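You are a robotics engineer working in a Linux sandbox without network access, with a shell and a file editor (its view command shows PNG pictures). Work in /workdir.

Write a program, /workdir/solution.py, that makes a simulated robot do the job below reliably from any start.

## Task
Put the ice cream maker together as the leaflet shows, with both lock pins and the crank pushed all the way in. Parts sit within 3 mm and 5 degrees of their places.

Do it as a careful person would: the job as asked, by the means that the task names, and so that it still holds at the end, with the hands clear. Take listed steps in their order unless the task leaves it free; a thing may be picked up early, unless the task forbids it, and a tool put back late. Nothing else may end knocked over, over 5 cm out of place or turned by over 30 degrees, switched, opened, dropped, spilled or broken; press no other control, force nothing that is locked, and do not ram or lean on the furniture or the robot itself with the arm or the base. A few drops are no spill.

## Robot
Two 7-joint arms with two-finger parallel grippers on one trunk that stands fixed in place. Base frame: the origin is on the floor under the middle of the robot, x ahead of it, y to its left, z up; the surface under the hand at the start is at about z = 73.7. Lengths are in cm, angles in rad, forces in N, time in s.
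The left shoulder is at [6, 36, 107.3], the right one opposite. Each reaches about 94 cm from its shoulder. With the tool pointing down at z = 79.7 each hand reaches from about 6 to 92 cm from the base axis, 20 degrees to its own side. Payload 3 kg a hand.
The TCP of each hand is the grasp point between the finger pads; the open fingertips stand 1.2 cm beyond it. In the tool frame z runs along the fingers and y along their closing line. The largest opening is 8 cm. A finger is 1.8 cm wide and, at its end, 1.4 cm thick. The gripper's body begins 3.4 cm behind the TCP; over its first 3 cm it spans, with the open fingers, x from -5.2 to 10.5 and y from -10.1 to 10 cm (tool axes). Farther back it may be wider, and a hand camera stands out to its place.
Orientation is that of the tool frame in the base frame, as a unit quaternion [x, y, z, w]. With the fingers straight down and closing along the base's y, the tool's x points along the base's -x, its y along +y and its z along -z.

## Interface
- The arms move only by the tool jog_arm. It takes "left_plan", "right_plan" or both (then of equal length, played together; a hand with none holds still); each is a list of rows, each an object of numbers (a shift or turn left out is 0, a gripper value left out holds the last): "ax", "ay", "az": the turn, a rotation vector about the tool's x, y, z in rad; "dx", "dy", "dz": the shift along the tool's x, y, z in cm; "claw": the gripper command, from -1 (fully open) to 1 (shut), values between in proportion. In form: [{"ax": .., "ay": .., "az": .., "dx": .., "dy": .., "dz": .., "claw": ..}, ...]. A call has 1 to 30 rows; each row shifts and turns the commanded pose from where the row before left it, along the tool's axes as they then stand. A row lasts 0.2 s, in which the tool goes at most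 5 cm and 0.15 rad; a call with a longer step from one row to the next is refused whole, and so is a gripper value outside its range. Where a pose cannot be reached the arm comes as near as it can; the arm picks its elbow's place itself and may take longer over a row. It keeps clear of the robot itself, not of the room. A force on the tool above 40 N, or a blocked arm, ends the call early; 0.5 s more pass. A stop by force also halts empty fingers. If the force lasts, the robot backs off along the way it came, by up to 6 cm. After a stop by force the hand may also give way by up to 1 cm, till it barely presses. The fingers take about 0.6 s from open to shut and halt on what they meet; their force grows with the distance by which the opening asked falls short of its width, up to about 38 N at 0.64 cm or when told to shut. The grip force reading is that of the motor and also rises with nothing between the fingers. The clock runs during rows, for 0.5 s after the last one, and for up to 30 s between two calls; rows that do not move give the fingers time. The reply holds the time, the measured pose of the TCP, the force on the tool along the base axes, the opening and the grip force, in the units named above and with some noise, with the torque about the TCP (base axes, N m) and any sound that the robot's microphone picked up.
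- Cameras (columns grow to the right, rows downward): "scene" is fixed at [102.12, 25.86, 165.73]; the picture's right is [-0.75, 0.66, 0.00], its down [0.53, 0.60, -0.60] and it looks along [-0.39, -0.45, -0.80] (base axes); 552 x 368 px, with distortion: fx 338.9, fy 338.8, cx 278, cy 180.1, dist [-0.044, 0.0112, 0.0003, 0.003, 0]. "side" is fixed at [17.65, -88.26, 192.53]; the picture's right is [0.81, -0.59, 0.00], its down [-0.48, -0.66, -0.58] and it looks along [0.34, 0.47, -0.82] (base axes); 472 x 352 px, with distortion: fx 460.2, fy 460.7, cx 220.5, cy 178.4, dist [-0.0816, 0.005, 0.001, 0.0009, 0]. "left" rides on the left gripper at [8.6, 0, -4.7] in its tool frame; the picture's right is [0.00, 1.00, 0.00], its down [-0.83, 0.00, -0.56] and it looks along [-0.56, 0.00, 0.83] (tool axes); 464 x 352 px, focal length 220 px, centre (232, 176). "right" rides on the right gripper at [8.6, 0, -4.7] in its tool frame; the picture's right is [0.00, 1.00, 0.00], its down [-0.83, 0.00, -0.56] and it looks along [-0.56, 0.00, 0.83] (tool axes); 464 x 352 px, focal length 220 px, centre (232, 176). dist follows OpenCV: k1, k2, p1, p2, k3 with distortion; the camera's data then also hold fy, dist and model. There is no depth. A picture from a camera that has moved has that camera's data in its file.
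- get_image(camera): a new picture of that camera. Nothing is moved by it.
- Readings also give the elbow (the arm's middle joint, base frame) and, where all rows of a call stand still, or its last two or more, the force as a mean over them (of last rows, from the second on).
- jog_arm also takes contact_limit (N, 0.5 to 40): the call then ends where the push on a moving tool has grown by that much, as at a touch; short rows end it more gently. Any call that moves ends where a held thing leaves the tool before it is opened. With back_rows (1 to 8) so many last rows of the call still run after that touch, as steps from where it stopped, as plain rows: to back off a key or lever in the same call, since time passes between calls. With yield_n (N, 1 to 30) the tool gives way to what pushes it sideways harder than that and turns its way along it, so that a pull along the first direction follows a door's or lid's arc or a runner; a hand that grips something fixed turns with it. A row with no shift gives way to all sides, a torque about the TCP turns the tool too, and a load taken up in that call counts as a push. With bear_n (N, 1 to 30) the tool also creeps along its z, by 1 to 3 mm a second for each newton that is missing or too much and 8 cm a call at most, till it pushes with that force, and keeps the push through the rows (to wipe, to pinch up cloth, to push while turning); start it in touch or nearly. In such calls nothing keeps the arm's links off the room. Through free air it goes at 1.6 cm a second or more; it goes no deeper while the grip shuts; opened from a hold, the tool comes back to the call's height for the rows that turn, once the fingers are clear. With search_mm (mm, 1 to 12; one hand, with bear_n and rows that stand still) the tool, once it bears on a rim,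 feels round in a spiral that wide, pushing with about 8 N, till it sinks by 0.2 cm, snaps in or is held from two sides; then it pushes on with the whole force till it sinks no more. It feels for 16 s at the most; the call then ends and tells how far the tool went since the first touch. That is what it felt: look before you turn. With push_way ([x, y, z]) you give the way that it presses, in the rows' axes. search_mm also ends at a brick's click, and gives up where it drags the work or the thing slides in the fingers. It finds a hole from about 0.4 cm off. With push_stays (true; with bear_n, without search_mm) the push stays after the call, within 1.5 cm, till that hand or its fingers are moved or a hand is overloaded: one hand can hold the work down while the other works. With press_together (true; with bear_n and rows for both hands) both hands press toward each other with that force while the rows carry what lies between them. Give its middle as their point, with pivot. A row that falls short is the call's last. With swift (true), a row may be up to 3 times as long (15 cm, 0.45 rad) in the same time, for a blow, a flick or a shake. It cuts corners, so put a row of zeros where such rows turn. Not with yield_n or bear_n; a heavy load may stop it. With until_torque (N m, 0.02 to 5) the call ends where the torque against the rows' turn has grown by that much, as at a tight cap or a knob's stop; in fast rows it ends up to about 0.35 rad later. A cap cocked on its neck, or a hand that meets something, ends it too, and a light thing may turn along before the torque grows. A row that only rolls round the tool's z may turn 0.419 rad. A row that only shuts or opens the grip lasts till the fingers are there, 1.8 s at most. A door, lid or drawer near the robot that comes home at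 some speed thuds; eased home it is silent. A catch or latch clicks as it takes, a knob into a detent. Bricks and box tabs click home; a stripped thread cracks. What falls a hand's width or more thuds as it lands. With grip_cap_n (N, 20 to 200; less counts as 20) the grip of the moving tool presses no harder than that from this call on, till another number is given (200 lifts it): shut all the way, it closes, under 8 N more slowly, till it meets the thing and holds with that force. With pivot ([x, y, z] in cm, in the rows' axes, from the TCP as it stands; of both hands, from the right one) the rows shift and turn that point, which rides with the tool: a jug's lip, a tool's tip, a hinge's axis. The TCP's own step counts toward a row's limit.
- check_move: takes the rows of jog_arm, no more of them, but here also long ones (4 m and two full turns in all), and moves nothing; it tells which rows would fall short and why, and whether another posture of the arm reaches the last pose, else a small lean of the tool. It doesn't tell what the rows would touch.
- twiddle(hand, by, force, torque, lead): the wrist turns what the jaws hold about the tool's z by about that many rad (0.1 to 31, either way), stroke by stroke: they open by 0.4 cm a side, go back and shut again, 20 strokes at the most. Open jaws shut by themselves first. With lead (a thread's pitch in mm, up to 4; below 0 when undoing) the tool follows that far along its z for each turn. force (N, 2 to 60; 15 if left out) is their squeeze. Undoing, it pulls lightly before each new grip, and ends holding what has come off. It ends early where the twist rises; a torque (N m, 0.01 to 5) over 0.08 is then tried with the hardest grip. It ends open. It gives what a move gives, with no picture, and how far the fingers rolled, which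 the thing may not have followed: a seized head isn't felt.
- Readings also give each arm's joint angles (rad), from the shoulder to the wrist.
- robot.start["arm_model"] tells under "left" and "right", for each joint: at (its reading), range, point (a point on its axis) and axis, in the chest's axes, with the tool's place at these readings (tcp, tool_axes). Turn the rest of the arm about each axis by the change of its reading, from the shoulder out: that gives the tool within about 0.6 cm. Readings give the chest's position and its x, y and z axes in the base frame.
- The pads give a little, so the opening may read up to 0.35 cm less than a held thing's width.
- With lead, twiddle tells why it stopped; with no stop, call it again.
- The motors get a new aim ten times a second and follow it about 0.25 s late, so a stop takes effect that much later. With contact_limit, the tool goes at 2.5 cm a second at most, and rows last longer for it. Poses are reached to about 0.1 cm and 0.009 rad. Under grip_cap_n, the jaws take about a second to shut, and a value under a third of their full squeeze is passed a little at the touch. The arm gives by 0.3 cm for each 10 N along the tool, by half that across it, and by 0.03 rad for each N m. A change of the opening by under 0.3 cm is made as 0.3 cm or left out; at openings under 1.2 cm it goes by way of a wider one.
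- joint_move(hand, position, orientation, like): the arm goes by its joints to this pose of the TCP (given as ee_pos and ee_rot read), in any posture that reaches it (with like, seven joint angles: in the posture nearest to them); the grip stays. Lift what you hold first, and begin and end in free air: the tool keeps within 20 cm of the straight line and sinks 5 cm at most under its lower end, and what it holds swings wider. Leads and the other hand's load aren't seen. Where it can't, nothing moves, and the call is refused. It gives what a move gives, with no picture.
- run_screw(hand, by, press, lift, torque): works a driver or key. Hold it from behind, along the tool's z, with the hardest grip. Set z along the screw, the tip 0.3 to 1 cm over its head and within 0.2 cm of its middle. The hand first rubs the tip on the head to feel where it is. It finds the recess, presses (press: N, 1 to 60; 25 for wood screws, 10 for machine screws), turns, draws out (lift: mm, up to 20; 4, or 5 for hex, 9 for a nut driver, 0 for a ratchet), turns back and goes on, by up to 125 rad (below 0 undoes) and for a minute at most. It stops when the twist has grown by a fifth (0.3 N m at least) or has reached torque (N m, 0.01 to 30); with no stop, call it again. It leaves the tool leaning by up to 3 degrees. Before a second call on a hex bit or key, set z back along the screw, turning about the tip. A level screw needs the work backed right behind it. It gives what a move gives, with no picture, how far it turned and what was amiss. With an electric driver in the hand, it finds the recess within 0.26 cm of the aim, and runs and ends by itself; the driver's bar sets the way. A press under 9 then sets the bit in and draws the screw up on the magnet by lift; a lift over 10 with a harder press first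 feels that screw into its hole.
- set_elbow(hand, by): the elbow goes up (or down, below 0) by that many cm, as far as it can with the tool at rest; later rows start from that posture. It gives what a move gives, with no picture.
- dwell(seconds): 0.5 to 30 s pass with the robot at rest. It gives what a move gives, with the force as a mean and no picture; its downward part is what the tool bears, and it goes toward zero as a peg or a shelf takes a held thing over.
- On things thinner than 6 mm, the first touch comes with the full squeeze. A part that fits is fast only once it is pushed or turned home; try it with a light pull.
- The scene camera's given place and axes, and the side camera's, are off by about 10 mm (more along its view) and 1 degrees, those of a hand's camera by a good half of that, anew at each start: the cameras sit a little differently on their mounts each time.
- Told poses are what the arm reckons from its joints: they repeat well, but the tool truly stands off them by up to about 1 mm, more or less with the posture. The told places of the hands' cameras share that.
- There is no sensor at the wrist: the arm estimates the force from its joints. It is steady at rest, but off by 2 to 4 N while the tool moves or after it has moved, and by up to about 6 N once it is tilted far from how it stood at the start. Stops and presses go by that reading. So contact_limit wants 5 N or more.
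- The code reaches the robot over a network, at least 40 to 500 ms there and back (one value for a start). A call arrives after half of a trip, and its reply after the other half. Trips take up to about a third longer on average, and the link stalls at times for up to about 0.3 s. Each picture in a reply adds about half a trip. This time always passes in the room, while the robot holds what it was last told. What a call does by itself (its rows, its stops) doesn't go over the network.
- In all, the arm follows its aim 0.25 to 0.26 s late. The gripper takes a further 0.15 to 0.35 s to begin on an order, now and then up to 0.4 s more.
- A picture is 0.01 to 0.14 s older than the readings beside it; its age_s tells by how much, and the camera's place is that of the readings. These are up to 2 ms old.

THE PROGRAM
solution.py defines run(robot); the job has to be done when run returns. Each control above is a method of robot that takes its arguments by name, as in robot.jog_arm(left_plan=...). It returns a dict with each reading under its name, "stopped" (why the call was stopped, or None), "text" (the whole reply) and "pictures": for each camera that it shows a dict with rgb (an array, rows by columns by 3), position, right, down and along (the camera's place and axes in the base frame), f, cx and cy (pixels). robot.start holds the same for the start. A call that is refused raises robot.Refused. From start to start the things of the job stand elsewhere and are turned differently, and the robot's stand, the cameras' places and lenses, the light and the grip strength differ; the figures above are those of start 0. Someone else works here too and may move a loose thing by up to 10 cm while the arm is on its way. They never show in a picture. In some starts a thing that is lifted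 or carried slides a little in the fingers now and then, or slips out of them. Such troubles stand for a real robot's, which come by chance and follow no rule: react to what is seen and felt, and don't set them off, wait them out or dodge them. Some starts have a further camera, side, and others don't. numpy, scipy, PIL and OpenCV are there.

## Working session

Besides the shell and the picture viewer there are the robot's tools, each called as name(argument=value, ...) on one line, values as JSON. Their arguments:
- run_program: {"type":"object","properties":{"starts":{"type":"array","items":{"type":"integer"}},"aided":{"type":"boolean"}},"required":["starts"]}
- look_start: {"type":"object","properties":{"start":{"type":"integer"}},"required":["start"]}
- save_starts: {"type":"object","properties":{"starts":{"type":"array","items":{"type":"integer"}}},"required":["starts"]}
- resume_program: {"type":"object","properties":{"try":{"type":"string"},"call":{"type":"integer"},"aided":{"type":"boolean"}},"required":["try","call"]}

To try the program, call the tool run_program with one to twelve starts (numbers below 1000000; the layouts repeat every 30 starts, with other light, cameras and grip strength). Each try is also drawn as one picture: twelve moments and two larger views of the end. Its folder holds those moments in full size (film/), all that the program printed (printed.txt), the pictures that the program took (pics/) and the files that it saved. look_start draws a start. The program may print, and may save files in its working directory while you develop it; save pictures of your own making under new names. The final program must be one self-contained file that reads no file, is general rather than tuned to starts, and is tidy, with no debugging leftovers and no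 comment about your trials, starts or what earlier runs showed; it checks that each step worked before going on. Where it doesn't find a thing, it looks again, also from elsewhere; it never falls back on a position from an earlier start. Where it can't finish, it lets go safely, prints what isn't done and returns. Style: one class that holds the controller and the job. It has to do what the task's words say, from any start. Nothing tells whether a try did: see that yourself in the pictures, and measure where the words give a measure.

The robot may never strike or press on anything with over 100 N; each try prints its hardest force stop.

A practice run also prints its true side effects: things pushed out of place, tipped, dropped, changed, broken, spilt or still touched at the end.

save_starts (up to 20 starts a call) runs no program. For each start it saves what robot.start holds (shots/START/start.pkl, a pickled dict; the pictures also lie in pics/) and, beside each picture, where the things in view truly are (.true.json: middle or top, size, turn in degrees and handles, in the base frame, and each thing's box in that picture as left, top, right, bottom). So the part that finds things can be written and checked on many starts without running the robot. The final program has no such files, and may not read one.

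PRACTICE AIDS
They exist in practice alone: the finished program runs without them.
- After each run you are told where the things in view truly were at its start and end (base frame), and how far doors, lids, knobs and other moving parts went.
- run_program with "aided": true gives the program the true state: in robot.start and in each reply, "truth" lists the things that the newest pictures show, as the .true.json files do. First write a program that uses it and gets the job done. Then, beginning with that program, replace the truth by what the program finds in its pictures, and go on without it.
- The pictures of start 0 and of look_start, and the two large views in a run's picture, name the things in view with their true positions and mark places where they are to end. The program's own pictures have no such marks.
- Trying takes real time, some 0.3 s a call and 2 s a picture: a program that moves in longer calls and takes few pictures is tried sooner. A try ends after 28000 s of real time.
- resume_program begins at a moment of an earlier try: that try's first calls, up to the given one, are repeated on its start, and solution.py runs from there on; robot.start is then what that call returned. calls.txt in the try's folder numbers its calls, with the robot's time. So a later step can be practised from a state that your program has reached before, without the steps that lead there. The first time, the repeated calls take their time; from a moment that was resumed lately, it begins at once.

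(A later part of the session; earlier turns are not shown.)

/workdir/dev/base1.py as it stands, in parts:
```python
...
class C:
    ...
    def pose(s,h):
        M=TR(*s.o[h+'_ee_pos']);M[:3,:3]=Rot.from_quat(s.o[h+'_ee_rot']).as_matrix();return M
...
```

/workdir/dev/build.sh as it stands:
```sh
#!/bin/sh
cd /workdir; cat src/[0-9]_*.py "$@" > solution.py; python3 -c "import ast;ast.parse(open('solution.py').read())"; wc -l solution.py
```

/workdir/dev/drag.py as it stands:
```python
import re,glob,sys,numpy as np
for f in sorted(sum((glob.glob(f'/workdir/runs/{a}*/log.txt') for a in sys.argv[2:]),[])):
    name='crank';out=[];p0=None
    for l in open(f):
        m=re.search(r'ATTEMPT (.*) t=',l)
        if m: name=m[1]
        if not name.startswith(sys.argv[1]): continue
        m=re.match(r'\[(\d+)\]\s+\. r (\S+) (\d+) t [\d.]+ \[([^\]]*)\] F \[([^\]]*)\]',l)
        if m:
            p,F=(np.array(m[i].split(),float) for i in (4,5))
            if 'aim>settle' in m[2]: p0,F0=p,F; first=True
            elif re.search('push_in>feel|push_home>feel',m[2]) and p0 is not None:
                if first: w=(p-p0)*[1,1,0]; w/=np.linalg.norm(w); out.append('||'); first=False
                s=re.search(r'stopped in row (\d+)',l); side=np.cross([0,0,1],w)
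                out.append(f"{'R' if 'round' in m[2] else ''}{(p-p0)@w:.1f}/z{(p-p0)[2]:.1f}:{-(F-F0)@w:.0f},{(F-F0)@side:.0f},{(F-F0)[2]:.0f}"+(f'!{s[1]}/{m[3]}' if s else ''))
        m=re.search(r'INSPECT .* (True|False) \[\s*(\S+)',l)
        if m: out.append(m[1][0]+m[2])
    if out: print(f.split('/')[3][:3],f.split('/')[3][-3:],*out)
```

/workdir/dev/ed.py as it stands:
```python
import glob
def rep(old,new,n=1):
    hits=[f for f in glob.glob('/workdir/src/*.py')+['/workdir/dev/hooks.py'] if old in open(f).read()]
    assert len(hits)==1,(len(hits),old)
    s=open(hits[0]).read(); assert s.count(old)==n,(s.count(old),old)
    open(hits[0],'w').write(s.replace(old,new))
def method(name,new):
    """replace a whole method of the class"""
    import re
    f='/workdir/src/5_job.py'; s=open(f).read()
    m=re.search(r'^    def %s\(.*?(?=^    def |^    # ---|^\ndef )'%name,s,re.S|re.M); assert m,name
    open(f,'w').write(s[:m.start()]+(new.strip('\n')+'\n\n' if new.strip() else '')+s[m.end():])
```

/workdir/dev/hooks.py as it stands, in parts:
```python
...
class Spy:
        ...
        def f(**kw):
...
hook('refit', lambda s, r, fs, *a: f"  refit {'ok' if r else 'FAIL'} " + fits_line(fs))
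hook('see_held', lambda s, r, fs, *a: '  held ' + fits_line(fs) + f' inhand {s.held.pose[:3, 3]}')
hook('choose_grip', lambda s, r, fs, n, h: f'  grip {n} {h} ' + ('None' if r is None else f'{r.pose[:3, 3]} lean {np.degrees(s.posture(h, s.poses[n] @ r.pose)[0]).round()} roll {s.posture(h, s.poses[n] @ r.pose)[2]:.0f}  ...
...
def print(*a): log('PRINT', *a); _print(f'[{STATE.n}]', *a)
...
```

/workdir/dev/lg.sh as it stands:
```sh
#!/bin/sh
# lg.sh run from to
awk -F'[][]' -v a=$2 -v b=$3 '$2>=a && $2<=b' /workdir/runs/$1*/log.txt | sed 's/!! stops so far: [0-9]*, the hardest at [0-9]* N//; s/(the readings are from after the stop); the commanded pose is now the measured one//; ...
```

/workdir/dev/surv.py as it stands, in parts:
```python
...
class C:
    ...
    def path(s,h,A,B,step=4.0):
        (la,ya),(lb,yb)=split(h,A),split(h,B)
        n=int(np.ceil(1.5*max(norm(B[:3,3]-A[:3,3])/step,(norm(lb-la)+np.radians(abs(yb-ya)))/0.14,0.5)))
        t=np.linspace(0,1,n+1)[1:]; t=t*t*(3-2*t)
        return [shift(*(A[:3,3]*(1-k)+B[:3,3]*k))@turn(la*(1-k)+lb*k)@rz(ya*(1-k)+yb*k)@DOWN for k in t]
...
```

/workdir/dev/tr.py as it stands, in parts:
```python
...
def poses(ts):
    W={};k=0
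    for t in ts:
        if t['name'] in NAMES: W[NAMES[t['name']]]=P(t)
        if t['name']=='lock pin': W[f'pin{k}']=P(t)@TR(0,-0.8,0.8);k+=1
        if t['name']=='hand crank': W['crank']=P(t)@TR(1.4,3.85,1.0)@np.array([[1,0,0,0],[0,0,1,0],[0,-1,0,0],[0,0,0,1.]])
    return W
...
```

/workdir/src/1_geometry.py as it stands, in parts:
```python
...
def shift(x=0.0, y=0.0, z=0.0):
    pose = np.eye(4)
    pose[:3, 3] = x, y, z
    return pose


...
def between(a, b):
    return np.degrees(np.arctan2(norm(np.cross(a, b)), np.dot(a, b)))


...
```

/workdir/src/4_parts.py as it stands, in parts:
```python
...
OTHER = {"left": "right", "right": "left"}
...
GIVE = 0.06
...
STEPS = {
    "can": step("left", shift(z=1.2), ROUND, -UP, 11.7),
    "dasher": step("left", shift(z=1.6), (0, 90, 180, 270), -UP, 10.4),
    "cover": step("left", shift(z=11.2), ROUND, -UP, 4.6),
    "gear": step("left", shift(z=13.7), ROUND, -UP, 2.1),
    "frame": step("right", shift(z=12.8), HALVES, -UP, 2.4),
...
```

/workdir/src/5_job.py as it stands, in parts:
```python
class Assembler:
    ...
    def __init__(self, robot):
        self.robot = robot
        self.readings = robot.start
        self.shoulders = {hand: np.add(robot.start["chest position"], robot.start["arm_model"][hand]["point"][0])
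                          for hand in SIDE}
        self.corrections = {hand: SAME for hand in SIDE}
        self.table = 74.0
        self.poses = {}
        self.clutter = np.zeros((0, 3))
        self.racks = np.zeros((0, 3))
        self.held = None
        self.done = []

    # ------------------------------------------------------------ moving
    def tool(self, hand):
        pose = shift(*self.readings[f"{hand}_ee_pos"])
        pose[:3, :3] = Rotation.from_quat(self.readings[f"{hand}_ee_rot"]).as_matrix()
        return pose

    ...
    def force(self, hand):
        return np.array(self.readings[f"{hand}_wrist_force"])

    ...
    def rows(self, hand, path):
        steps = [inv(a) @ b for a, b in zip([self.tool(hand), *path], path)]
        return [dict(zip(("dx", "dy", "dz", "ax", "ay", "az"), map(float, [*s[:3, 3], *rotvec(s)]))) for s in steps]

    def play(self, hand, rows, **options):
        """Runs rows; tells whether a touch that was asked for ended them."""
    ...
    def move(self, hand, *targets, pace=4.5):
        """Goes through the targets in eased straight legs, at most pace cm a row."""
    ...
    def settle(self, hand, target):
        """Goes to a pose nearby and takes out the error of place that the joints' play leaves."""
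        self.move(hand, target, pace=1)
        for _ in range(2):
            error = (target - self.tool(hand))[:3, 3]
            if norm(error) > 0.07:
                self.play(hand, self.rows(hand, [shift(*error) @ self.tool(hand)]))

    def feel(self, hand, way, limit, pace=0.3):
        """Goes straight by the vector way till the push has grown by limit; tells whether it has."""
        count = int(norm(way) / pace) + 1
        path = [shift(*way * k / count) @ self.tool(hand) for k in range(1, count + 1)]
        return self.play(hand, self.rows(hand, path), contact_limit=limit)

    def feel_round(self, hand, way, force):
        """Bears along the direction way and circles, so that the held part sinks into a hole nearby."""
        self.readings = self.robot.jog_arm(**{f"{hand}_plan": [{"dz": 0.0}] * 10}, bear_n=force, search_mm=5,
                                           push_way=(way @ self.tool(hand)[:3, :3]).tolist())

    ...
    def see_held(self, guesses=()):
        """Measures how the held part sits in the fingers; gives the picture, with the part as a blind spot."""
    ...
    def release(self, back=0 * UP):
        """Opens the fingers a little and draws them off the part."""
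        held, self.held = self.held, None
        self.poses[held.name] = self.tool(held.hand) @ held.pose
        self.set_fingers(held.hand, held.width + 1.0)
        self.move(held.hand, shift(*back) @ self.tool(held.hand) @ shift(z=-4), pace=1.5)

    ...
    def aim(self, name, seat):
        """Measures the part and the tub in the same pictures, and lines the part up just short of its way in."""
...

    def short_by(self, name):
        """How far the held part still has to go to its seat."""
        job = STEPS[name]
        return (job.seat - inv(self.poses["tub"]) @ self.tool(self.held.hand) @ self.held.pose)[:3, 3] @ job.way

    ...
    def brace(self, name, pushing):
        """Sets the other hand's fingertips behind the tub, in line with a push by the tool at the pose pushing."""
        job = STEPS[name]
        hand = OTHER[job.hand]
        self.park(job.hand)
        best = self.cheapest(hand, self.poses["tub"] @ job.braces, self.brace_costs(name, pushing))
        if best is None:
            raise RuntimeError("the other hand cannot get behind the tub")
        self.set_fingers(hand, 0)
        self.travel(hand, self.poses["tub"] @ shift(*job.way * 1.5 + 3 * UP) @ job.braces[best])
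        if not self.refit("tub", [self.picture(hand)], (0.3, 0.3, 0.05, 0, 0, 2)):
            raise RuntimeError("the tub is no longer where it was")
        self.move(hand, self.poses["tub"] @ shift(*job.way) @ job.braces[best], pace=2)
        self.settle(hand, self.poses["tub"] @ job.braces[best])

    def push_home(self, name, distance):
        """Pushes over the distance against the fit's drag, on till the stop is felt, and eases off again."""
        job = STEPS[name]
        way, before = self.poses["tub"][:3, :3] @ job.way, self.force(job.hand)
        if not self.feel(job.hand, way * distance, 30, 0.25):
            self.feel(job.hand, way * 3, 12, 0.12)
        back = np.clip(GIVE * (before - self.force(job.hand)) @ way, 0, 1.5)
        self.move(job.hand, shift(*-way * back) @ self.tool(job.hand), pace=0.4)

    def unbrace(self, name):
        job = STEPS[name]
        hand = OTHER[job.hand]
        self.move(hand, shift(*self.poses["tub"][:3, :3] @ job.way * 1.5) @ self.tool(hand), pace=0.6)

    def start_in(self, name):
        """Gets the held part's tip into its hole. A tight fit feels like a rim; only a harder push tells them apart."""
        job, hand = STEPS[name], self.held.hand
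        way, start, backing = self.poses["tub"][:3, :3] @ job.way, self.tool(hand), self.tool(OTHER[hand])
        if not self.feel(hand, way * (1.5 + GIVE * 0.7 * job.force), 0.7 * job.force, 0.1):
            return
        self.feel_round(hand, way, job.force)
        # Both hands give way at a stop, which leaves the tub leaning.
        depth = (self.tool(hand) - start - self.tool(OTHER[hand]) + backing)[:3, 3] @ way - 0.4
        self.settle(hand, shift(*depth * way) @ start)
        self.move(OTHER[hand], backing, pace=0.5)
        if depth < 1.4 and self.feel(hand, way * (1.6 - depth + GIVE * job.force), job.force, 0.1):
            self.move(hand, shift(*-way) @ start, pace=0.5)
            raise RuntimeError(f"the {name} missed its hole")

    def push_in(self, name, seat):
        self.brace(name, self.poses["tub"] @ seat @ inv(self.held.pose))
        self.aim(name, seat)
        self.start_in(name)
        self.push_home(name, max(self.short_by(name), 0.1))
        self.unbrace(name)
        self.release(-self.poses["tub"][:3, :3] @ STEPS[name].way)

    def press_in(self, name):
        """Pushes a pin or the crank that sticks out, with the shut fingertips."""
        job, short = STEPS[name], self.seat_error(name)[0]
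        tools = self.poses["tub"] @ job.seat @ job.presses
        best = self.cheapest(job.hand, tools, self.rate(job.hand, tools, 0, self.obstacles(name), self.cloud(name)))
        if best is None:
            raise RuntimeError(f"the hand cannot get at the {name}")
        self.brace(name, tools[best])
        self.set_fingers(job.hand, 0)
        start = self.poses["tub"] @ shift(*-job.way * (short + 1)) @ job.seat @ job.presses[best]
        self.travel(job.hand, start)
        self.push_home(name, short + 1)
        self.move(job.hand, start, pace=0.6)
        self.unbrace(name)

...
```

View /workdir/tmp/a.png

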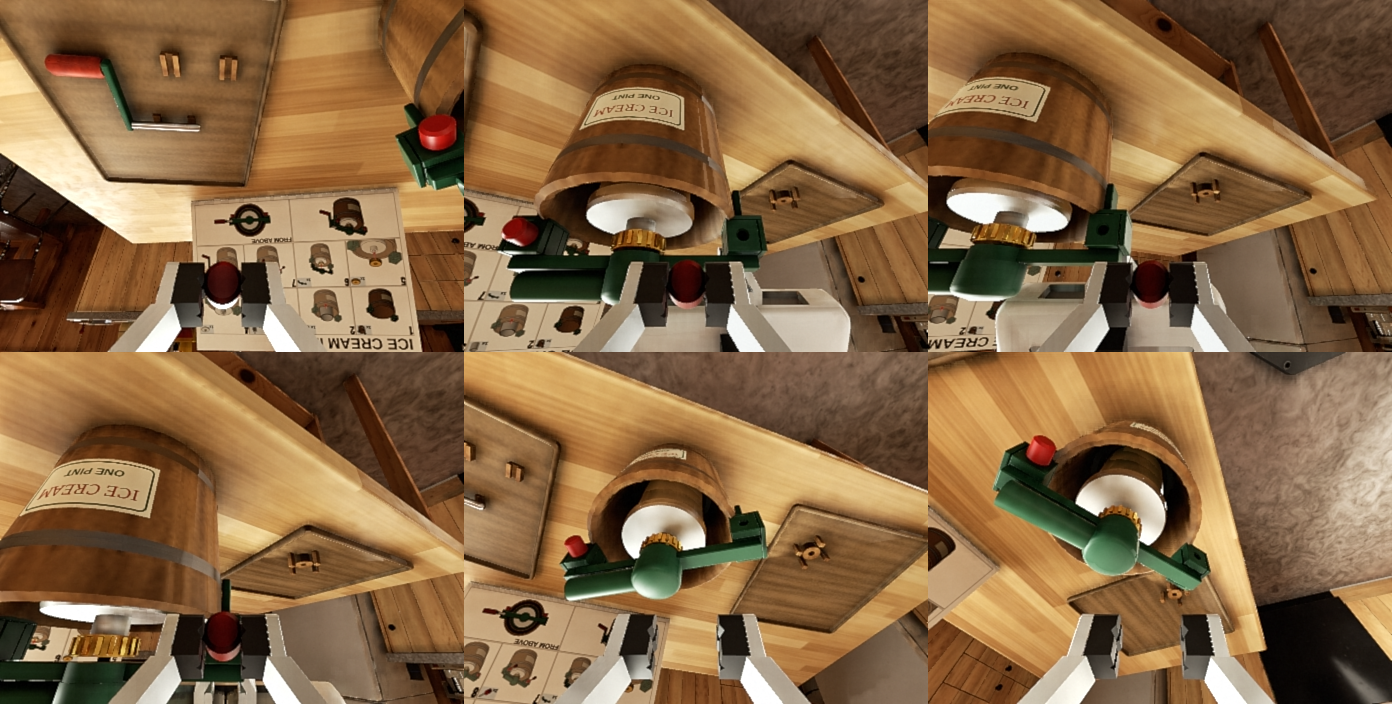

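```bash
cd /workdir; cat > tmp/e.py <<'EOF'
import sys; sys.path.insert(0,'dev')
from ed import *
rep('''        self.settle(hand, self.poses["tub"] @ job.braces[best])
''','''        self.backing = self.poses["tub"] @ job.braces[best]
        self.settle(hand, self.backing)
''')
rep('''        self.held = None
        self.done = []''','''        self.held = None
        self.backing = None
        self.done = []''')
method('push_home','''    def push_home(self, name, end):
        """Pushes in stages to the tool's place end, on till the stop is felt, and eases off again."""
        hand, other = STEPS[name].hand, OTHER[STEPS[name].hand]
        way, idle = self.way_in(name), self.force(hand) + self.force(other)
        for stages in range(int(norm(end - self.tool(hand)[:3, 3]) / 1.8) + 1, 0, -1):
            # Both arms yield to the fit's drag; unless that is made up for, the tub leans and the part binds.
            self.play(other, self.rows(other, [shift(*(self.backing - self.tool(other))[:2, 3]) @ self.tool(other)]))
            rest = (end - self.tool(hand)[:3, 3]) * [1, 1, 0]
            if self.feel(hand, rest - way * (rest @ way) * (1 - 1 / stages), 20, 0.15):
                break
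        else:
            self.feel(hand, way * 3, 12, 0.12)
        back = np.clip(GIVE * (self.force(other) - self.force(hand)) @ way / 2, 0, 1.5)
        self.move(hand, shift(*-way * back) @ self.tool(hand), pace=0.4)
'''.replace("way, idle = self.way_in(name), self.force(hand) + self.force(other)","way = self.way_in(name)"))
method('unbrace','''    def unbrace(self, name):
        hand = OTHER[STEPS[name].hand]
        self.move(hand, shift(*self.way_in(name) * 1.5) @ self.tool(hand), pace=0.6)
''')
method('start_in','''    def start_in(self, name):
        """Gets the held part's tip into its hole. A tight fit feels like a rim; only a harder push tells them apart."""
        job, held, hand = STEPS[name], self.held, self.held.hand
        way, start, share = self.way_in(name), self.tool(hand), held.share
        blocked = self.feel(hand, way * (1.6 + GIVE * 0.7 * job.force), 0.7 * job.force, 0.1)
        if blocked:
            self.feel_round(hand, way, job.force)
            # Both hands give way at a stop, which leaves the tub leaning.
            depth = (self.tool(hand) - start - self.tool(OTHER[hand]) + self.backing)[:3, 3] @ way - 0.4
            self.settle(hand, shift(*depth * way) @ start)
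            self.move(OTHER[hand], self.backing, pace=0.5)
            blocked = depth < 1.4 and self.feel(hand, way * (1.6 - depth + GIVE * job.force), job.force, 0.1)
        self.see_held()
        askew = between((self.tool(hand) @ held.pose)[:3, :3] @ job.way, way) > 12 or held.share < 0.5 * share
        if blocked or askew or self.short_by(name) > job.run - 0.8:
            held.fetched = askew
            self.move(hand, shift(*-way) @ start, pace=0.5)
            raise RuntimeError(f"the {name} missed its hole")
''')
method('push_in','''    def push_in(self, name, seat):
        self.brace(name, self.poses["tub"] @ seat @ inv(self.held.pose))
        self.aim(name, seat)
        end = self.tool(self.held.hand)[:3, 3] + self.way_in(name) * self.short_by(name)
        self.start_in(name)
        self.push_home(name, end)
        self.unbrace(name)
        self.release(-self.way_in(name))
''')
rep('self.push_home(name, short + 1)','self.push_home(name, start[:3, 3] + self.way_in(name) * (short + 1))')
rep('''    def short_by(self, name):''','''    def way_in(self, name):
        return self.poses["tub"][:3, :3] @ STEPS[name].way

    def short_by(self, name):''')
rep("""f' inhand {s.held.pose[:3, 3]}')""","""f' inhand {s.held.pose[:3, 3]} short {s.short_by(s.held.name):.1f} askew {between((s.tool(s.held.hand) @ s.held.pose)[:3, :3] @ STEPS[s.held.name].way, s.way_in(s.held.name)):.0f}')""")
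EOF
python3 tmp/e.py; sh dev/build.sh dev/hooks.py; python3 -c "
import cv2,glob,numpy as np
F=sorted(glob.glob('runs/027_start235/pics/*right.png'))[-18:]; print([f[-13:-10] for f in F])
ims=[cv2.imread(F[i]) for i in (1,4,7,9,13,16)]
cv2.imwrite('tmp/a.png',np.vstack([np.hstack(ims[:3]),np.hstack(ims[3:])]))"
```

```text
1522 solution.py
['323', '325', '336', '338', '340', '342', '344', '346', '351', '353', '365', '367', '370', '372', '374', '376', '381', '383']
```

View /workdir/tmp/a.png

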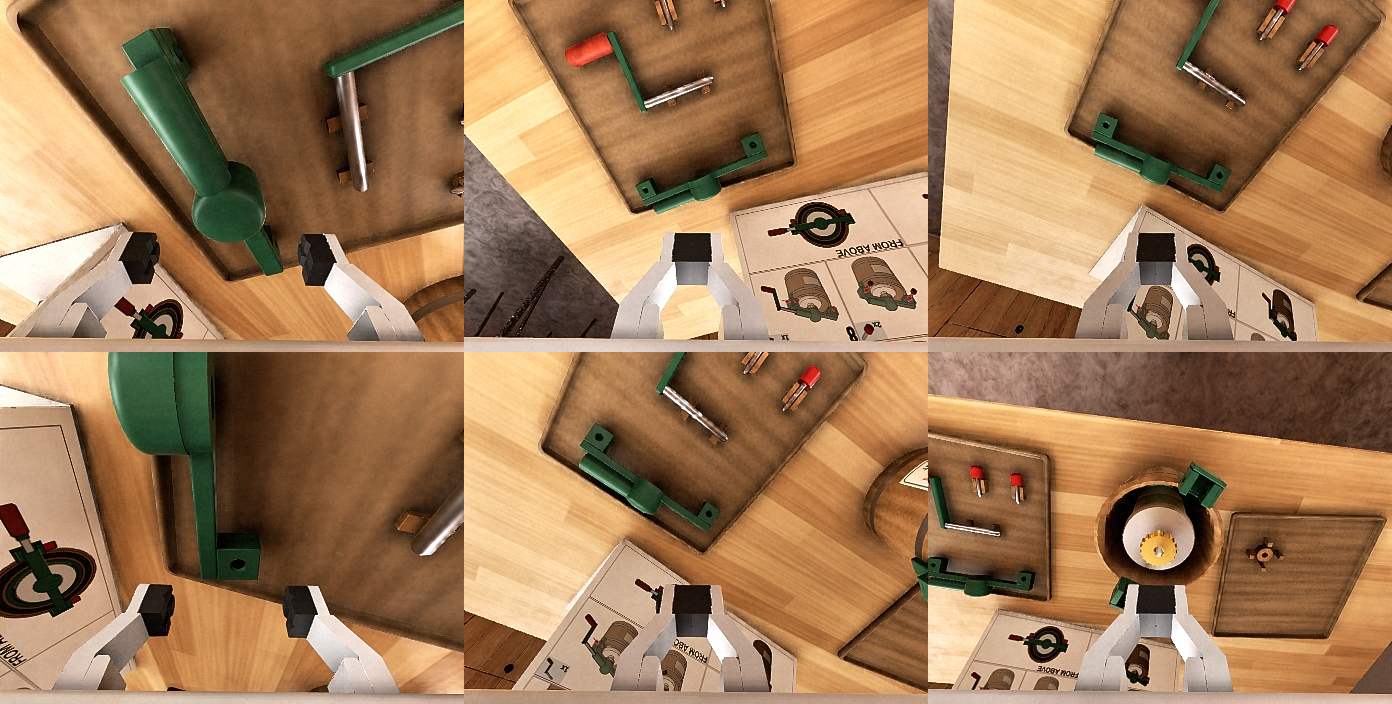

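run_program(starts=[229,235,228,232], aided=true)

```text
start 229: the program ran to its end; ended at 853 s after 431 calls; force stops 0; side effects: none; picture: runs/028_start229/film.png
truly, at the start (base frame, cm): ice cream tub middle [77.7, 14.1, 81.8], turned -150.0 degrees; cream can middle [63.4, 53.2, 80.2], turned -85.0 degrees; dasher middle [64.1, 40.7, 81.9], turned -85.0 degrees; can cover middle [75.9, 51.7, 76.0], turned 155.0 degrees; drive gear middle [78.6, 42.1, 75.4], turned -85.0 degrees; gear frame middle [81.7, -17.3, 77.7], turned -99.0 degrees; lock pin middle [66.0, -6.2, 75.6], turned -99.0 degrees; lock pin middle [65.1, -12.1, 75.6], turned -99.0 degrees; hand crank middle [69.1, -17.7, 75.8], turned -99.0 degrees; gear tray middle [73.3, -16.0, 74.9], turned -99.0 degrees; can tray middle [71.0, 47.9, 75.6], turned -85.0 degrees
truly, at the end (base frame, cm): ice cream tub middle [62.2, 15.3, 81.8], turned -53.0 degrees; cream can middle [62.3, 15.4, 80.8], turned -108.0 degrees; dasher middle [62.3, 15.3, 82.9], turned -143.0 degrees; can cover middle [62.2, 15.3, 86.6], turned 71.0 degrees; drive gear middle [62.2, 15.3, 88.5], turned -116.0 degrees; gear frame middle [62.2, 15.4, 89.9], turned -53.0 degrees; lock pin middle [56.6, 21.2, 88.1], turned -53.0 degrees; hand crank middle [67.9, 7.8, 87.5], turned -53.0 degrees
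[165] gear: the gear is no longer where it was
cpu 147 pics 116 done 8 MB 395

start 235: the program ran to its end; ended at 861 s after 411 calls; force stops 1, the hardest at 40 N; side effects: none; picture: runs/028_start235/film.png
truly, at the start (base frame, cm): ice cream tub middle [73.5, -18.6, 80.8], turned 170.0 degrees; cream can middle [74.6, 24.4, 79.2], turned 81.0 degrees; dasher middle [73.2, 9.4, 80.9], turned -92.0 degrees; can cover middle [86.5, 18.3, 75.0], turned 67.0 degrees; drive gear middle [87.7, 8.9, 74.4], turned -92.0 degrees; gear frame middle [76.0, -44.2, 76.7], turned -102.0 degrees; lock pin middle [60.9, -32.3, 74.6], turned -102.0 degrees; lock pin middle [59.7, -38.2, 74.6], turned -102.0 degrees; hand crank middle [63.5, -43.9, 74.8], turned -102.0 degrees; gear tray middle [67.7, -42.4, 73.9], turned -102.0 degrees
truly, at the end (base frame, cm): ice cream tub middle [64.8, -9.1, 80.8], turned -30.0 degrees; cream can middle [64.8, -9.1, 79.8], turned 84.0 degrees; dasher middle [64.8, -9.1, 81.9], turned -120.0 degrees; can cover middle [64.8, -9.1, 85.6], turned -51.0 degrees; drive gear middle [64.7, -9.1, 87.5], turned -64.0 degrees; gear frame middle [64.8, -9.0, 88.9], turned -30.0 degrees; lock pin middle [57.3, -5.8, 87.2], turned -29.0 degrees; lock pin middle [71.3, -13.9, 87.1], turned -31.0 degrees; hand crank middle [73.0, -13.8, 86.5], turned -30.0 degrees
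cpu 131 pics 106 done 8 MB 390

start 228: the program ran to its end; ended at 648 s after 342 calls; force stops 0; side effects: none; picture: runs/028_start228/film.png
truly, at the start (base frame, cm): ice cream tub middle [78.3, 28.2, 81.2], turned -90.0 degrees; cream can middle [58.5, 60.6, 79.6], turned -53.0 degrees; dasher middle [61.2, 49.5, 81.3], turned -86.0 degrees; can cover middle [77.1, 61.0, 75.4], turned 20.0 degrees; drive gear middle [75.7, 50.5, 74.8], turned -86.0 degrees; gear frame middle [83.8, -2.3, 77.1], turned -77.0 degrees; lock pin middle [65.2, 2.2, 75.0], turned -77.0 degrees; lock pin middle [66.5, -3.7, 75.0], turned -77.0 degrees; hand crank middle [72.3, -7.3, 75.2], turned -77.0 degrees; gear tray middle [75.5, -4.2, 74.3], turned -77.0 degrees
truly, at the end (base frame, cm): ice cream tub middle [62.3, 19.2, 81.2], turned -62.0 degrees; cream can middle [62.3, 19.3, 80.2], turned -82.0 degrees; dasher middle [62.3, 19.2, 82.3], turned -151.0 degrees; can cover middle [62.3, 19.3, 86.0], turned -41.0 degrees; drive gear middle [62.3, 19.1, 87.9], turned -88.0 degrees; gear frame middle [74.4, 4.0, 76.1], turned -66.0 degrees; lock pin middle [65.2, 2.2, 75.0], turned -77.0 degrees; lock pin middle [66.5, -3.7, 75.0], turned -77.0 degrees; hand crank middle [72.2, -7.5, 75.2], turned -76.0 degrees
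[283] frame: no hand can get at the frame
[294] frame: no hand can get at the frame
[306] frame: no hand can get at the frame
[317] frame: no hand can get at the frame
[328] frame: no hand can get at the frame
[340] frame: no hand can get at the frame
[340] Stopped: the frame could not be fitted. Not done: frame, pin 1, pin 2, crank
cpu 92 pics 104 done 4 MB 406

start 232: the program ran to its end; ended at 1118 s after 509 calls; force stops 0; side effects: none; picture: runs/028_start232/film.png
truly, at the start (base frame, cm): ice cream tub middle [78.1, -10.3, 80.8], turned -63.0 degrees; cream can middle [73.4, 29.8, 79.2], turned -52.0 degrees; dasher middle [74.1, 15.2, 80.9], turned -88.0 degrees; can cover middle [86.1, 27.4, 75.0], turned 95.0 degrees; drive gear middle [88.6, 15.7, 74.4], turned -88.0 degrees; gear frame middle [74.2, -48.5, 76.4], turned -108.0 degrees; lock pin middle [64.6, -28.5, 74.6], turned -107.0 degrees; lock pin middle [62.9, -34.2, 74.6], turned -107.0 degrees; hand crank middle [66.1, -40.2, 74.8], turned -107.0 degrees; gear tray middle [70.5, -39.1, 73.9], turned -107.0 degrees
truly, at the end (base frame, cm): ice cream tub middle [65.7, -1.2, 80.8], turned -38.0 degrees; cream can middle [65.6, -1.2, 79.8], turned -30.0 degrees; dasher middle [65.6, -1.2, 81.9], turned -128.0 degrees; can cover middle [65.6, -1.2, 85.6], turned -2.0 degrees; drive gear middle [65.7, -1.3, 87.5], turned -32.0 degrees; gear frame middle [65.6, -1.1, 88.9], turned -38.0 degrees; lock pin middle [71.4, -6.9, 87.2], turned -38.0 degrees; lock pin middle [58.7, 3.1, 87.2], turned -38.0 degrees; hand crank middle [73.1, -7.0, 86.5], turned -38.0 degrees
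[240] frame: the frame does not go in
[260] frame: the frame does not go in
cpu 150 pics 130 done 8 MB 391
```

```bash
cd /workdir; sh dev/lg.sh 028_start228 228 283 210 | grep -v "look_at\|park\|recover" | cut -c1-230; for s in 229 235 232; do grep -A1 "start_in>" runs/028_start$s/log.txt | grep held | sed 's/  */ /g' | cut -c1-170; done; python3 dev/drag.py crank 028; python3 dev/drag.py pin 028
```

```text
[228] . r set_down>travel>move 13 t 412.8 [76.61 5.7 83.36] F [ 0. -2. -1.] w 4.72 44.0 j 0.3 
[229] held frame n=1 v=1 share 0.46 moved 0.13 err [ 0.01 -0.02 0.04] yaw 0.6 tilt 1.2/2 inhand [0.29 1.72 3.99] short -7.3 askew 1
[230] . r set_down>settle>move 1 t 413.7 [76.59 5.81 83.41] F [-0. -2. -3.] w 4.72 43.5 j 0.3 
[231] . r set_down>settle 1 t 414.5 [76.63 5.65 83.3 ] F [-1. -3. -2.] w 4.72 43.6 j 0.3 
[232] . r set_down>settle 1 t 415.2 [76.56 5.63 83.44] F [-2. -2. -4.] w 4.72 44.5 j 0.3 
[233] . r set_down>feel 27 t 420.6 [76.57 5.67 78.33] F [-1. -3. -0.] w 4.72 43.5 j 0.3 {'cl': 7} !! stopped in row 24 (right hand): the force on the tool changed by as much as was asked; the commanded pose now
[233] release short -12.32
[234] . r set_down>release>set_fingers 1 t 421.8 [76.6 5.68 78.34] F [-0. -2. 1.] w 5.72 0.0 j 0.3 
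[235] . r set_down>release>move 4 t 423.1 [74.84 4.86 81.81] F [-1. -1. -0.] w 5.72 0.0 j 0.3 
[242] refit ok tub n=1 v=2 share 0.50 moved 0.10 err [ 0.06 0.09 -0.05] yaw -0.6 tilt 0.0/0
[242] ATTEMPT frame t=440.8
[246] refit ok frame n=1 v=2 share 0.58 moved 0.20 err [0.02 0.09 0.01] yaw -0.4 tilt 1.9/2
[247] grip frame right [ 0. -1.4 4.1] lean [ 10. -27. 0.] roll 17 strain 1.0
[248] . r pick>take_hold>set_fingers 1 t 450.2 [71.29 -2.13 96.45] F [-2. 0. 1.] w 8.0 0.0 j 0.9 
[249] . r pick>take_hold>travel>move 14 t 453.6 [73.36 4.76 97. ] F [-0. -1. 2.] w 8.0 0.2 j 0.8 
[250] refit ok frame n=1 v=1 share 0.56 moved 0.04 err [0.04 0.13 0. ] yaw -0.7 tilt 2.1/2
[251] . r pick>take_hold>move 6 t 455.6 [73.89 4.97 81.47] F [ 0. -2. 1.] w 8.0 0.1 j 0.6 
[252] refit ok frame n=1 v=1 share 0.46 moved 0.10 err [0.05 0.1 0.08] yaw -0.7 tilt 2.3/2
[253] . r pick>take_hold>settle>move 1 t 456.5 [73.91 5.06 81.65] F [ 0. -2. 1.] w 8.0 0.0 j 0.6 
[254] . r pick>take_hold>settle 1 t 457.3 [73.87 5.01 81.65] F [-0. -1. 1.] w 8.0 0.1 j 0.6 
[255] . r pick>take_hold>feel 14 t 460.6 [75.68 5.64 78. ] F [-1. -2. 0.] w 8.0 0.1 j 0.6 {'cl': 7} 
[256] . r pick>take_hold>set_fingers 1 t 462.5 [75.7 5.64 78.16] F [-2. -2. 3.] w 4.68 43.7 j 0.6 
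[257] . r pick>move 5 t 464.1 [75.71 5.62 80.99] F [-1. -2. -2.] w 4.68 42.6 j 0.6 
[258] . r pick>move 8 t 466.2 [75.71 5.62 99.48] F [-1. -0. -3.] w 4.68 43.6 j 0.8 
[259] held frame n=48 v=1 share 0.66 moved 1.66 err [ 0.18 0.11 -0.03] yaw -0.9 tilt 2.4/2 inhand [0.21 1.62 3.81] short 9.0 askew 2
[259] SEAT
[259] SETDOWN
[261] . r set_down>travel>move 10 t 470.7 [76.94 4.96 83.16] F [-1. -1. -2.] w 4.0 42.8 j 0.6 
[262] held frame n=31 v=1 share 0.41 moved 1.08 err [ 0.03 -0.02 -0.09] yaw 1.5 tilt 5.4/23 inhand [0.29 0.83 5.11] short -8.2 askew 8
[263] . r set_down>settle>move 3 t 472.5 [76.39 4.81 84.12] F [ 0. -2. -3.] w 4.0 41.8 j 0.7 
[264] . r set_down>feel 27 t 477.8 [76.46 4.74 79.02] F [-0. -1. -1.] w 4.0 42.2 j 0.7 {'cl': 7} !! stopped in row 24 (right hand): the force on the tool changed by as much as was asked; the commanded pose now 
[264] release short -12.43
[265] . r set_down>release>set_fingers 1 t 479.0 [76.45 4.76 79.05] F [-1. -1. 1.] w 5.72 0.3 j 0.7 
[266] . r set_down>release>move 5 t 480.6 [75.21 4.02 82.71] F [ 0. -1. -0.] w 5.7 0.1 j 0.7 
[270] UNWIND right [-2.389, 1.031, 2.438, 2.583, -0.59, 1.484, 0.405] [0.035, -0.764, -0.182, 2.627, -0.129, 1.272, -0.058] []
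[274] refit ok tub n=1 v=2 share 0.51 moved 0.02 err [ 0.08 0.09 -0.06] yaw -0.6 tilt 0.0/0
[274] ATTEMPT frame t=503.4
[278] refit FAIL frame n=1 v=2 share 0.08 moved 0.12 err [2.92 1.4 0.89] yaw 0.7 tilt 0.8/70
[278] refit ok frame n=19 v=2 share 0.64 moved 0.84 err [0.11 0.08 0.02] yaw 0.7 tilt 72.0/70
[282] refit ok frame n=1 v=2 share 0.69 moved 0.06 err [0.11 0.09 0.02] yaw 0.4 tilt 71.0/70
[282] grip frame right None
[283] grip frame left None
[283] PRINT frame: no hand can get at the frame
[280] held pin n=10 v=1 share 0.40 moved 0.21 err [0.05 0.12 0.03] yaw -0.2 tilt 14.9/21 inhand [-1.46 -0.01 0.89] short 1.6 askew 1
[331] held pin n=10 v=1 share 0.46 moved 0.17 err [-0.04 0.02 -0.03] yaw 0.1 tilt 14.8/1 inhand [-1.34 -0.01 1.07] short 1.7 askew 0
[377] held crank n=1 v=1 share 0.39 moved 0.04 err [ 0.09 0.32 -0.34] yaw -0.0 tilt 89.6/2 inhand [-1.93 0.32 0.86] short 5.0 askew 1
[264] held pin n=10 v=1 share 0.46 moved 0.20 err [ 0.02 -0.08 -0. ] yaw 0.3 tilt 14.9/18 inhand [-1.33 -0.02 1.05] short 1.7 askew 1
[317] held pin n=10 v=1 share 0.36 moved 0.20 err [ 0.09 0. -0.02] yaw -0.6 tilt 14.9/10 inhand [-1.37 -0.03 0.96] short 1.4 askew 0
[367] held crank n=1 v=1 share 0.52 moved 0.13 err [ 0.01 -0.02 -0.11] yaw -0.3 tilt 90.3/1 inhand [-1.77 0.28 0.96] short 4.6 askew 1
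[358] held pin n=10 v=1 share 0.47 moved 0.23 err [0.02 0.09 0.01] yaw -0.2 tilt 15.1/11 inhand [-1.47 -0.02 1.06] short 1.8 askew 1
[408] held pin n=10 v=1 share 0.44 moved 0.17 err [-0.06 -0.03 -0.01] yaw -0.5 tilt 15.4/25 inhand [-1.52 -0.02 1.12] short 1.7 askew 1
[456] held crank n=1 v=1 share 0.51 moved 0.05 err [-0.15 0.1 -0.11] yaw -0.3 tilt 89.5/0 inhand [-1.78 0.35 0.52] short 4.9 askew 1
028 229 || 3.5/z-0.0:15,-1,2 5.2/z-0.0:16,3,1 6.8/z-0.1:17,2,2 7.0/z-0.0:4,2,2!12/26 T-0.01 T-0.04
028 232 || 3.5/z0.1:18,3,3 5.2/z0.1:20,2,1 6.8/z0.1:19,0,2 7.2/z0.2:5,1,-1!13/26 T0.04 T-0.04
028 235 || 3.7/z0.1:10,2,-1 5.3/z0.1:10,-0,0 6.7/z0.1:10,2,-2 7.2/z0.4:4,-0,-2!13/25 T0.06 T0.
028 229 || 3.6/z-0.1:6,-2,2 4.5/z-0.1:2,-1,-1!11/26 T-0.01 || 3.8/z0.0:5,3,-1 4.2/z0.0:2,2,0!8/26 T-0.04
028 232 || 3.7/z0.0:8,-3,-1 5.2/z0.1:2,-1,-1!16/25 T-0.03 || 3.5/z-0.1:11,2,2 4.9/z-0.2:1,1,1!15/26 T-0.01
028 235 || 3.7/z-0.0:5,-2,1 4.6/z-0.0:1,-2,-2!13/26 T0.01 || 3.6/z0.1:7,-0,2 4.3/z0.1:2,1,1!10/25 T-0.03
```

```bash
cd /workdir; sh dev/lg.sh 028_start232 214 312 190 | grep -v "look_at\|park\|recover\|take_hold\|settle\|travel" | sed 's/!! stopped in row.*/STOP/; s/{.bear.*//' ; grep "40 N" runs/028_start235/log.txt | head -1 | cut -c1-200; cat dev/plan.py
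```

```text
[214] refit ok frame n=1 v=2 share 0.56 moved 0.14 err [ 0.03 0.09 -0.08] yaw -0.2 tilt 2.1/2
[215] grip frame right [0. 0. 4.2] lean [ 2. -0. 0.] roll 12 strain 0.0
[218] refit ok frame n=1 v=1 share 0.54 moved 0.03 err [ 0.06 0.1 -0.09] yaw -0.0 tilt 2.0/2
[220] refit ok frame n=1 v=1 share 0.56 moved 0.09 err [ 0.02 0.16 -0.03] yaw -0.4 tilt 1.8/2
[224] . r pick>move 5 t 478.8 [ 74.19 -48.34 80.57] F [ 0. -1. -4.] w 4.12 25.7 j 0.5 
[225] . r pick>move 8 t 481.2 [ 74.19 -48.38 99.09] F [ 0. -1. -2.] w 4.12 26.1 j 0.6 
[226] held frame n=1 v=1 share 0.59 moved 0.08 err [-0.02 0.1 0. ] yaw 0.0 tilt 2.0/2 inhand [-0.04 0.05 4.09] short 9.1 askew 2
[226] SEAT
[229] held frame n=31 v=1 share 0.59 moved 1.17 err [-0.05 0.1 0. ] yaw -0.8 tilt 4.5/5 inhand [-0.58 -0.54 4.99] short 6.9 askew 11
[230] . r lower_in>aim>move 3 t 490.0 [61.8 -3.21 99.35] F [ 1. -0. -4.] w 3.98 23.0 j 0.9 
[231] held frame n=1 v=1 share 0.49 moved 0.24 err [ 0.07 0.25 -0.01] yaw 0.8 tilt 1.5/8 inhand [-0.68 -0.46 5.2 ] short 8.2 askew 1
[231] refit ok tub n=1 v=2 share 0.48 moved 0.14 err [-0.09 0.02 -0.05] yaw -0.6 tilt 0.0/0
[232] . r lower_in>aim>move 5 t 492.7 [65.46 -1.28 94.42] F [-1. -1. -3.] w 3.98 23.0 j 0.8 
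[233] held frame n=1 v=1 share 0.47 moved 0.04 err [ 0.05 0.2 -0.05] yaw 0.4 tilt 0.2/9 inhand [-0.67 -0.5 5.22] short 3.2 askew 0
[239] . r lower_in>feel 19 t 500.3 [65.51 -1.29 93.52] F [-1. -0. -1.] w 3.98 22.7 j 0.8 {'cl': 9} STOP
[240] . r lower_in>feel_round 10 t 510.4 [65.71 -0.83 92.37] F [-1. 0. -2.] w 3.98 22.6 j 0.7 
[240] PRINT frame: the frame does not go in
[244] UNWIND right [-0.819, 0.471, 0.803, 1.751, -0.379, 1.082, -1.883] [-1.173, 0.995, 1.449, 1.693, -1.002, 1.398, -1.562] []
[248] refit ok tub n=1 v=2 share 0.43 moved 0.14 err [-0.11 -0.08 -0.15] yaw 0.3 tilt 0.0/0
[248] ATTEMPT frame t=529.9
[248] SEAT
[252] held frame n=1 v=1 share 0.49 moved 0.42 err [ 0.02 0.21 -0.06] yaw 0.5 tilt 1.1/8 inhand [-0.74 -0.47 5.63] short 6.8 askew 1
[253] . r lower_in>aim>move 3 t 543.5 [61.75 -2.84 99.92] F [-0. -0. -3.] w 3.91 20.3 j 1.3 
[254] held frame n=1 v=1 share 0.49 moved 0.08 err [ 0.01 0.21 -0.02] yaw 0.3 tilt 0.7/8 inhand [-0.73 -0.4 5.59] short 8.4 askew 1
[254] refit ok tub n=1 v=2 share 0.50 moved 0.16 err [-0.08 0.05 -0.05] yaw -0.1 tilt 0.0/0
[255] . r lower_in>aim>move 5 t 546.0 [65.43 -1.13 94.86] F [ 0. 0. -3.] w 3.91 21.0 j 1.2 
[256] held frame n=1 v=1 share 0.46 moved 0.05 err [ 0.05 0.23 -0.1 ] yaw -0.2 tilt 0.1/8 inhand [-0.72 -0.44 5.62] short 3.2 askew 0
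[259] . r lower_in>feel 19 t 550.7 [65.4 -1.06 93.92] F [-0. -1. -3.] w 3.91 20.9 j 1.2 {'cl': 9} STOP
[260] . r lower_in>feel_round 10 t 556.3 [65.57 -0.73 93.22] F [-0. 1. -2.] w 3.91 21.5 j 1.2 
[260] PRINT frame: the frame does not go in
[264] UNWIND right [-1.162, 0.955, 1.426, 1.686, -0.967, 1.393, -1.571] [-1.173, 1.162, 1.583, 1.667, -1.166, 1.55, -1.501] []
[268] refit ok tub n=1 v=2 share 0.42 moved 0.15 err [-0.09 -0.06 -0.15] yaw 0.4 tilt 0.0/0
[268] ATTEMPT frame t=574.9
[268] SEAT
[269] SETDOWN
[272] held frame n=1 v=1 share 0.45 moved 0.18 err [ 0.05 0.21 -0.03] yaw 0.3 tilt 3.1/9 inhand [-0.55 -0.37 5.65] short -7.2 askew 3
[274] . r set_down>feel 27 t 596.4 [ 77.35 -26.68 79.24] F [ 0. -0. -3.] w 3.91 21.3 j 1.2 {'cl': 7} STOP
[274] release short -12.30
[275] . r set_down>release>set_fingers 1 t 597.6 [ 77.35 -26.69 79.27] F [-0. -1. 0.] w 4.92 0.5 j 1.2 
[276] . r set_down>release>move 5 t 599.4 [ 77.61 -26.04 83.17] F [0. 1. 0.] w 4.92 0.1 j 1.2 
[280] UNWIND right [-2.187, 1.19, 2.332, 2.564, -0.74, 1.613, 0.543] [-0.164, -0.74, -0.014, 2.632, -0.016, 1.25, -0.176] []
[284] refit ok tub n=1 v=2 share 0.46 moved 0.09 err [-0.13 -0.01 -0.09] yaw 0.6 tilt 0.0/0
[284] ATTEMPT frame t=622.3
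[288] refit ok frame n=1 v=2 share 0.59 moved 0.54 err [ 0.11 0.13 -0.08] yaw 1.0 tilt 6.1/2
[289] grip frame right [0. 0. 4.2] lean [ 2. -6. 0.] roll 56 strain 0.1
[292] refit ok frame n=1 v=1 share 0.64 moved 0.06 err [ 0.08 0.18 -0.1 ] yaw 0.6 tilt 6.2/2
[294] refit ok frame n=1 v=1 share 0.44 moved 0.03 err [ 0.1 0.19 -0.11] yaw 0.8 tilt 6.1/2
[299] . r pick>move 5 t 651.6 [ 76.85 -27.34 80.56] F [-1. 0. -3.] w 4.12 25.2 j 0.5 
[300] . r pick>move 8 t 654.0 [ 76.87 -27.27 99.2 ] F [-1. -1. -3.] w 4.12 25.7 j 0.6 
[301] held frame n=31 v=1 share 0.61 moved 0.32 err [ 0.02 0.11 -0.1 ] yaw -2.1 tilt 4.0/2 inhand [0.14 0.1 4.07] short 9.2 askew 4
[301] SEAT
[304] held frame n=1 v=1 share 0.43 moved 0.18 err [-0.06 0.15 -0.03] yaw -0.8 tilt 2.7/3 inhand [0.16 0.27 4.02] short 7.9 askew 3
[305] . r lower_in>aim>move 3 t 661.8 [61.67 -3.47 97.51] F [ 0. -0. -2.] w 4.12 25.4 j 0.7 
[306] held frame n=1 v=1 share 0.41 moved 0.06 err [-0.1 0.05 -0.03] yaw -0.2 tilt 0.8/0 inhand [0.19 0.33 4.02] short 7.5 askew 1
[306] refit ok tub n=1 v=2 share 0.44 moved 0.08 err [-0.08 0.03 -0.06] yaw 0.0 tilt 0.0/0
[307] . r lower_in>aim>move 5 t 665.1 [65.25 -1.59 93.34] F [ 1. -1. -3.] w 4.12 25.5 j 0.6 
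[308] held frame n=1 v=1 share 0.46 moved 0.06 err [-0.03 0.14 -0.06] yaw -0.1 tilt 0.4/1 inhand [0.16 0.35 4.08] short 3.3 askew 0
[239]    . r pick>take_hold>feel 14 t 478.8 [ 57.46 -37.74  75.19] F [-2. -0.  0.] w 3.21 0.1 j 0.1 {'contact_limit': 7}  !! stopped in row 14 (right hand): the force on the tool passed its limit at 4
from lib import *
class R:
    start=pickle.load(open('/workdir/shots/0/start.pkl','rb')); Refused=KeyError
    def check_move(s,**k): return {'text':''}
def job_for(s):
    W=tr.layout(s); j=Assembler(R()); j.table=W['tub'][2,3]
    j.poses={{'tray0':'tray 1','tray1':'tray 2','pin0':'pin 1','pin1':'pin 2'}.get(k,k):v for k,v in W.items()}
    return j
if __name__=='__main__':
  for s in map(int,sys.argv[1:]):
    j=job_for(s); t=time.time(); g=j.choose_station()
    out=f'{s} {j.poses["tub"][:2,3]}->{g[:2,3]} {heading(g[:,0]):.0f} max {j.station_costs(g[None]).max():.1f}@{j.station_costs(g[None]).argmax()} |'
    j.poses['tub']=g
    for n,st in STEPS.items():
        gr=j.choose_grip(n,st.hand)
        if gr is None: out+=f' {n}:NONE'
        else:
            T=j.poses[n]@gr.pose; c=j.seatings(n,st.hand,inv(gr.pose),gr.width)[2]
            out+=f' {n[:3]}:{np.degrees(norm(j.posture(st.hand,T)[0])):.0f}/{j.strain(st.hand,T):.0f}/{c.min():.0f}'
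        j.poses[n]=g@st.seat; j.done.append(n)
    print(out,f'{time.time()-t:.0f}s',flush=True)
def job_at(run,n,done=0):
    d=load(run); f=[f for f in d.fits if f['n']>=n][0]; j=Assembler(R()); j.poses=dict(f['world']); j.table=d.table; j.clutter=d.clutter; j.done=list(STEPS)[:done]; j.d=d
    return j
def why(j,hand,T,opening,others,own):
    ev=np.concatenate([others,own]); L=transform(inv(T),ev); near=transform(inv(T),others); near[:,1]=abs(near[:,1])-opening/2-FINGER_FLARE*(-0.3-near[:,2]).clip(0)
    w=j.posture(hand,T)[3]; al=unit(j.shoulders[hand]-w); fo=norm(ev-w-((ev-w)@al).clip(0)[:,None]*al,axis=1).min()
    return f'strain {j.strain(hand,T):.1f} roll {j.posture(hand,T)[2]:.0f} stretch {norm(w-j.shoulders[hand]):.1f} boxes {np.round([box_distance(b[None],L) for b in HAND_BOXES],1)} fing {box_distance(FINGER_BOX,near):.2f} fore {fo:.0f} low {transform(T,HAND_CORNERS)[:,2].min()-j.table:.1f}'
```

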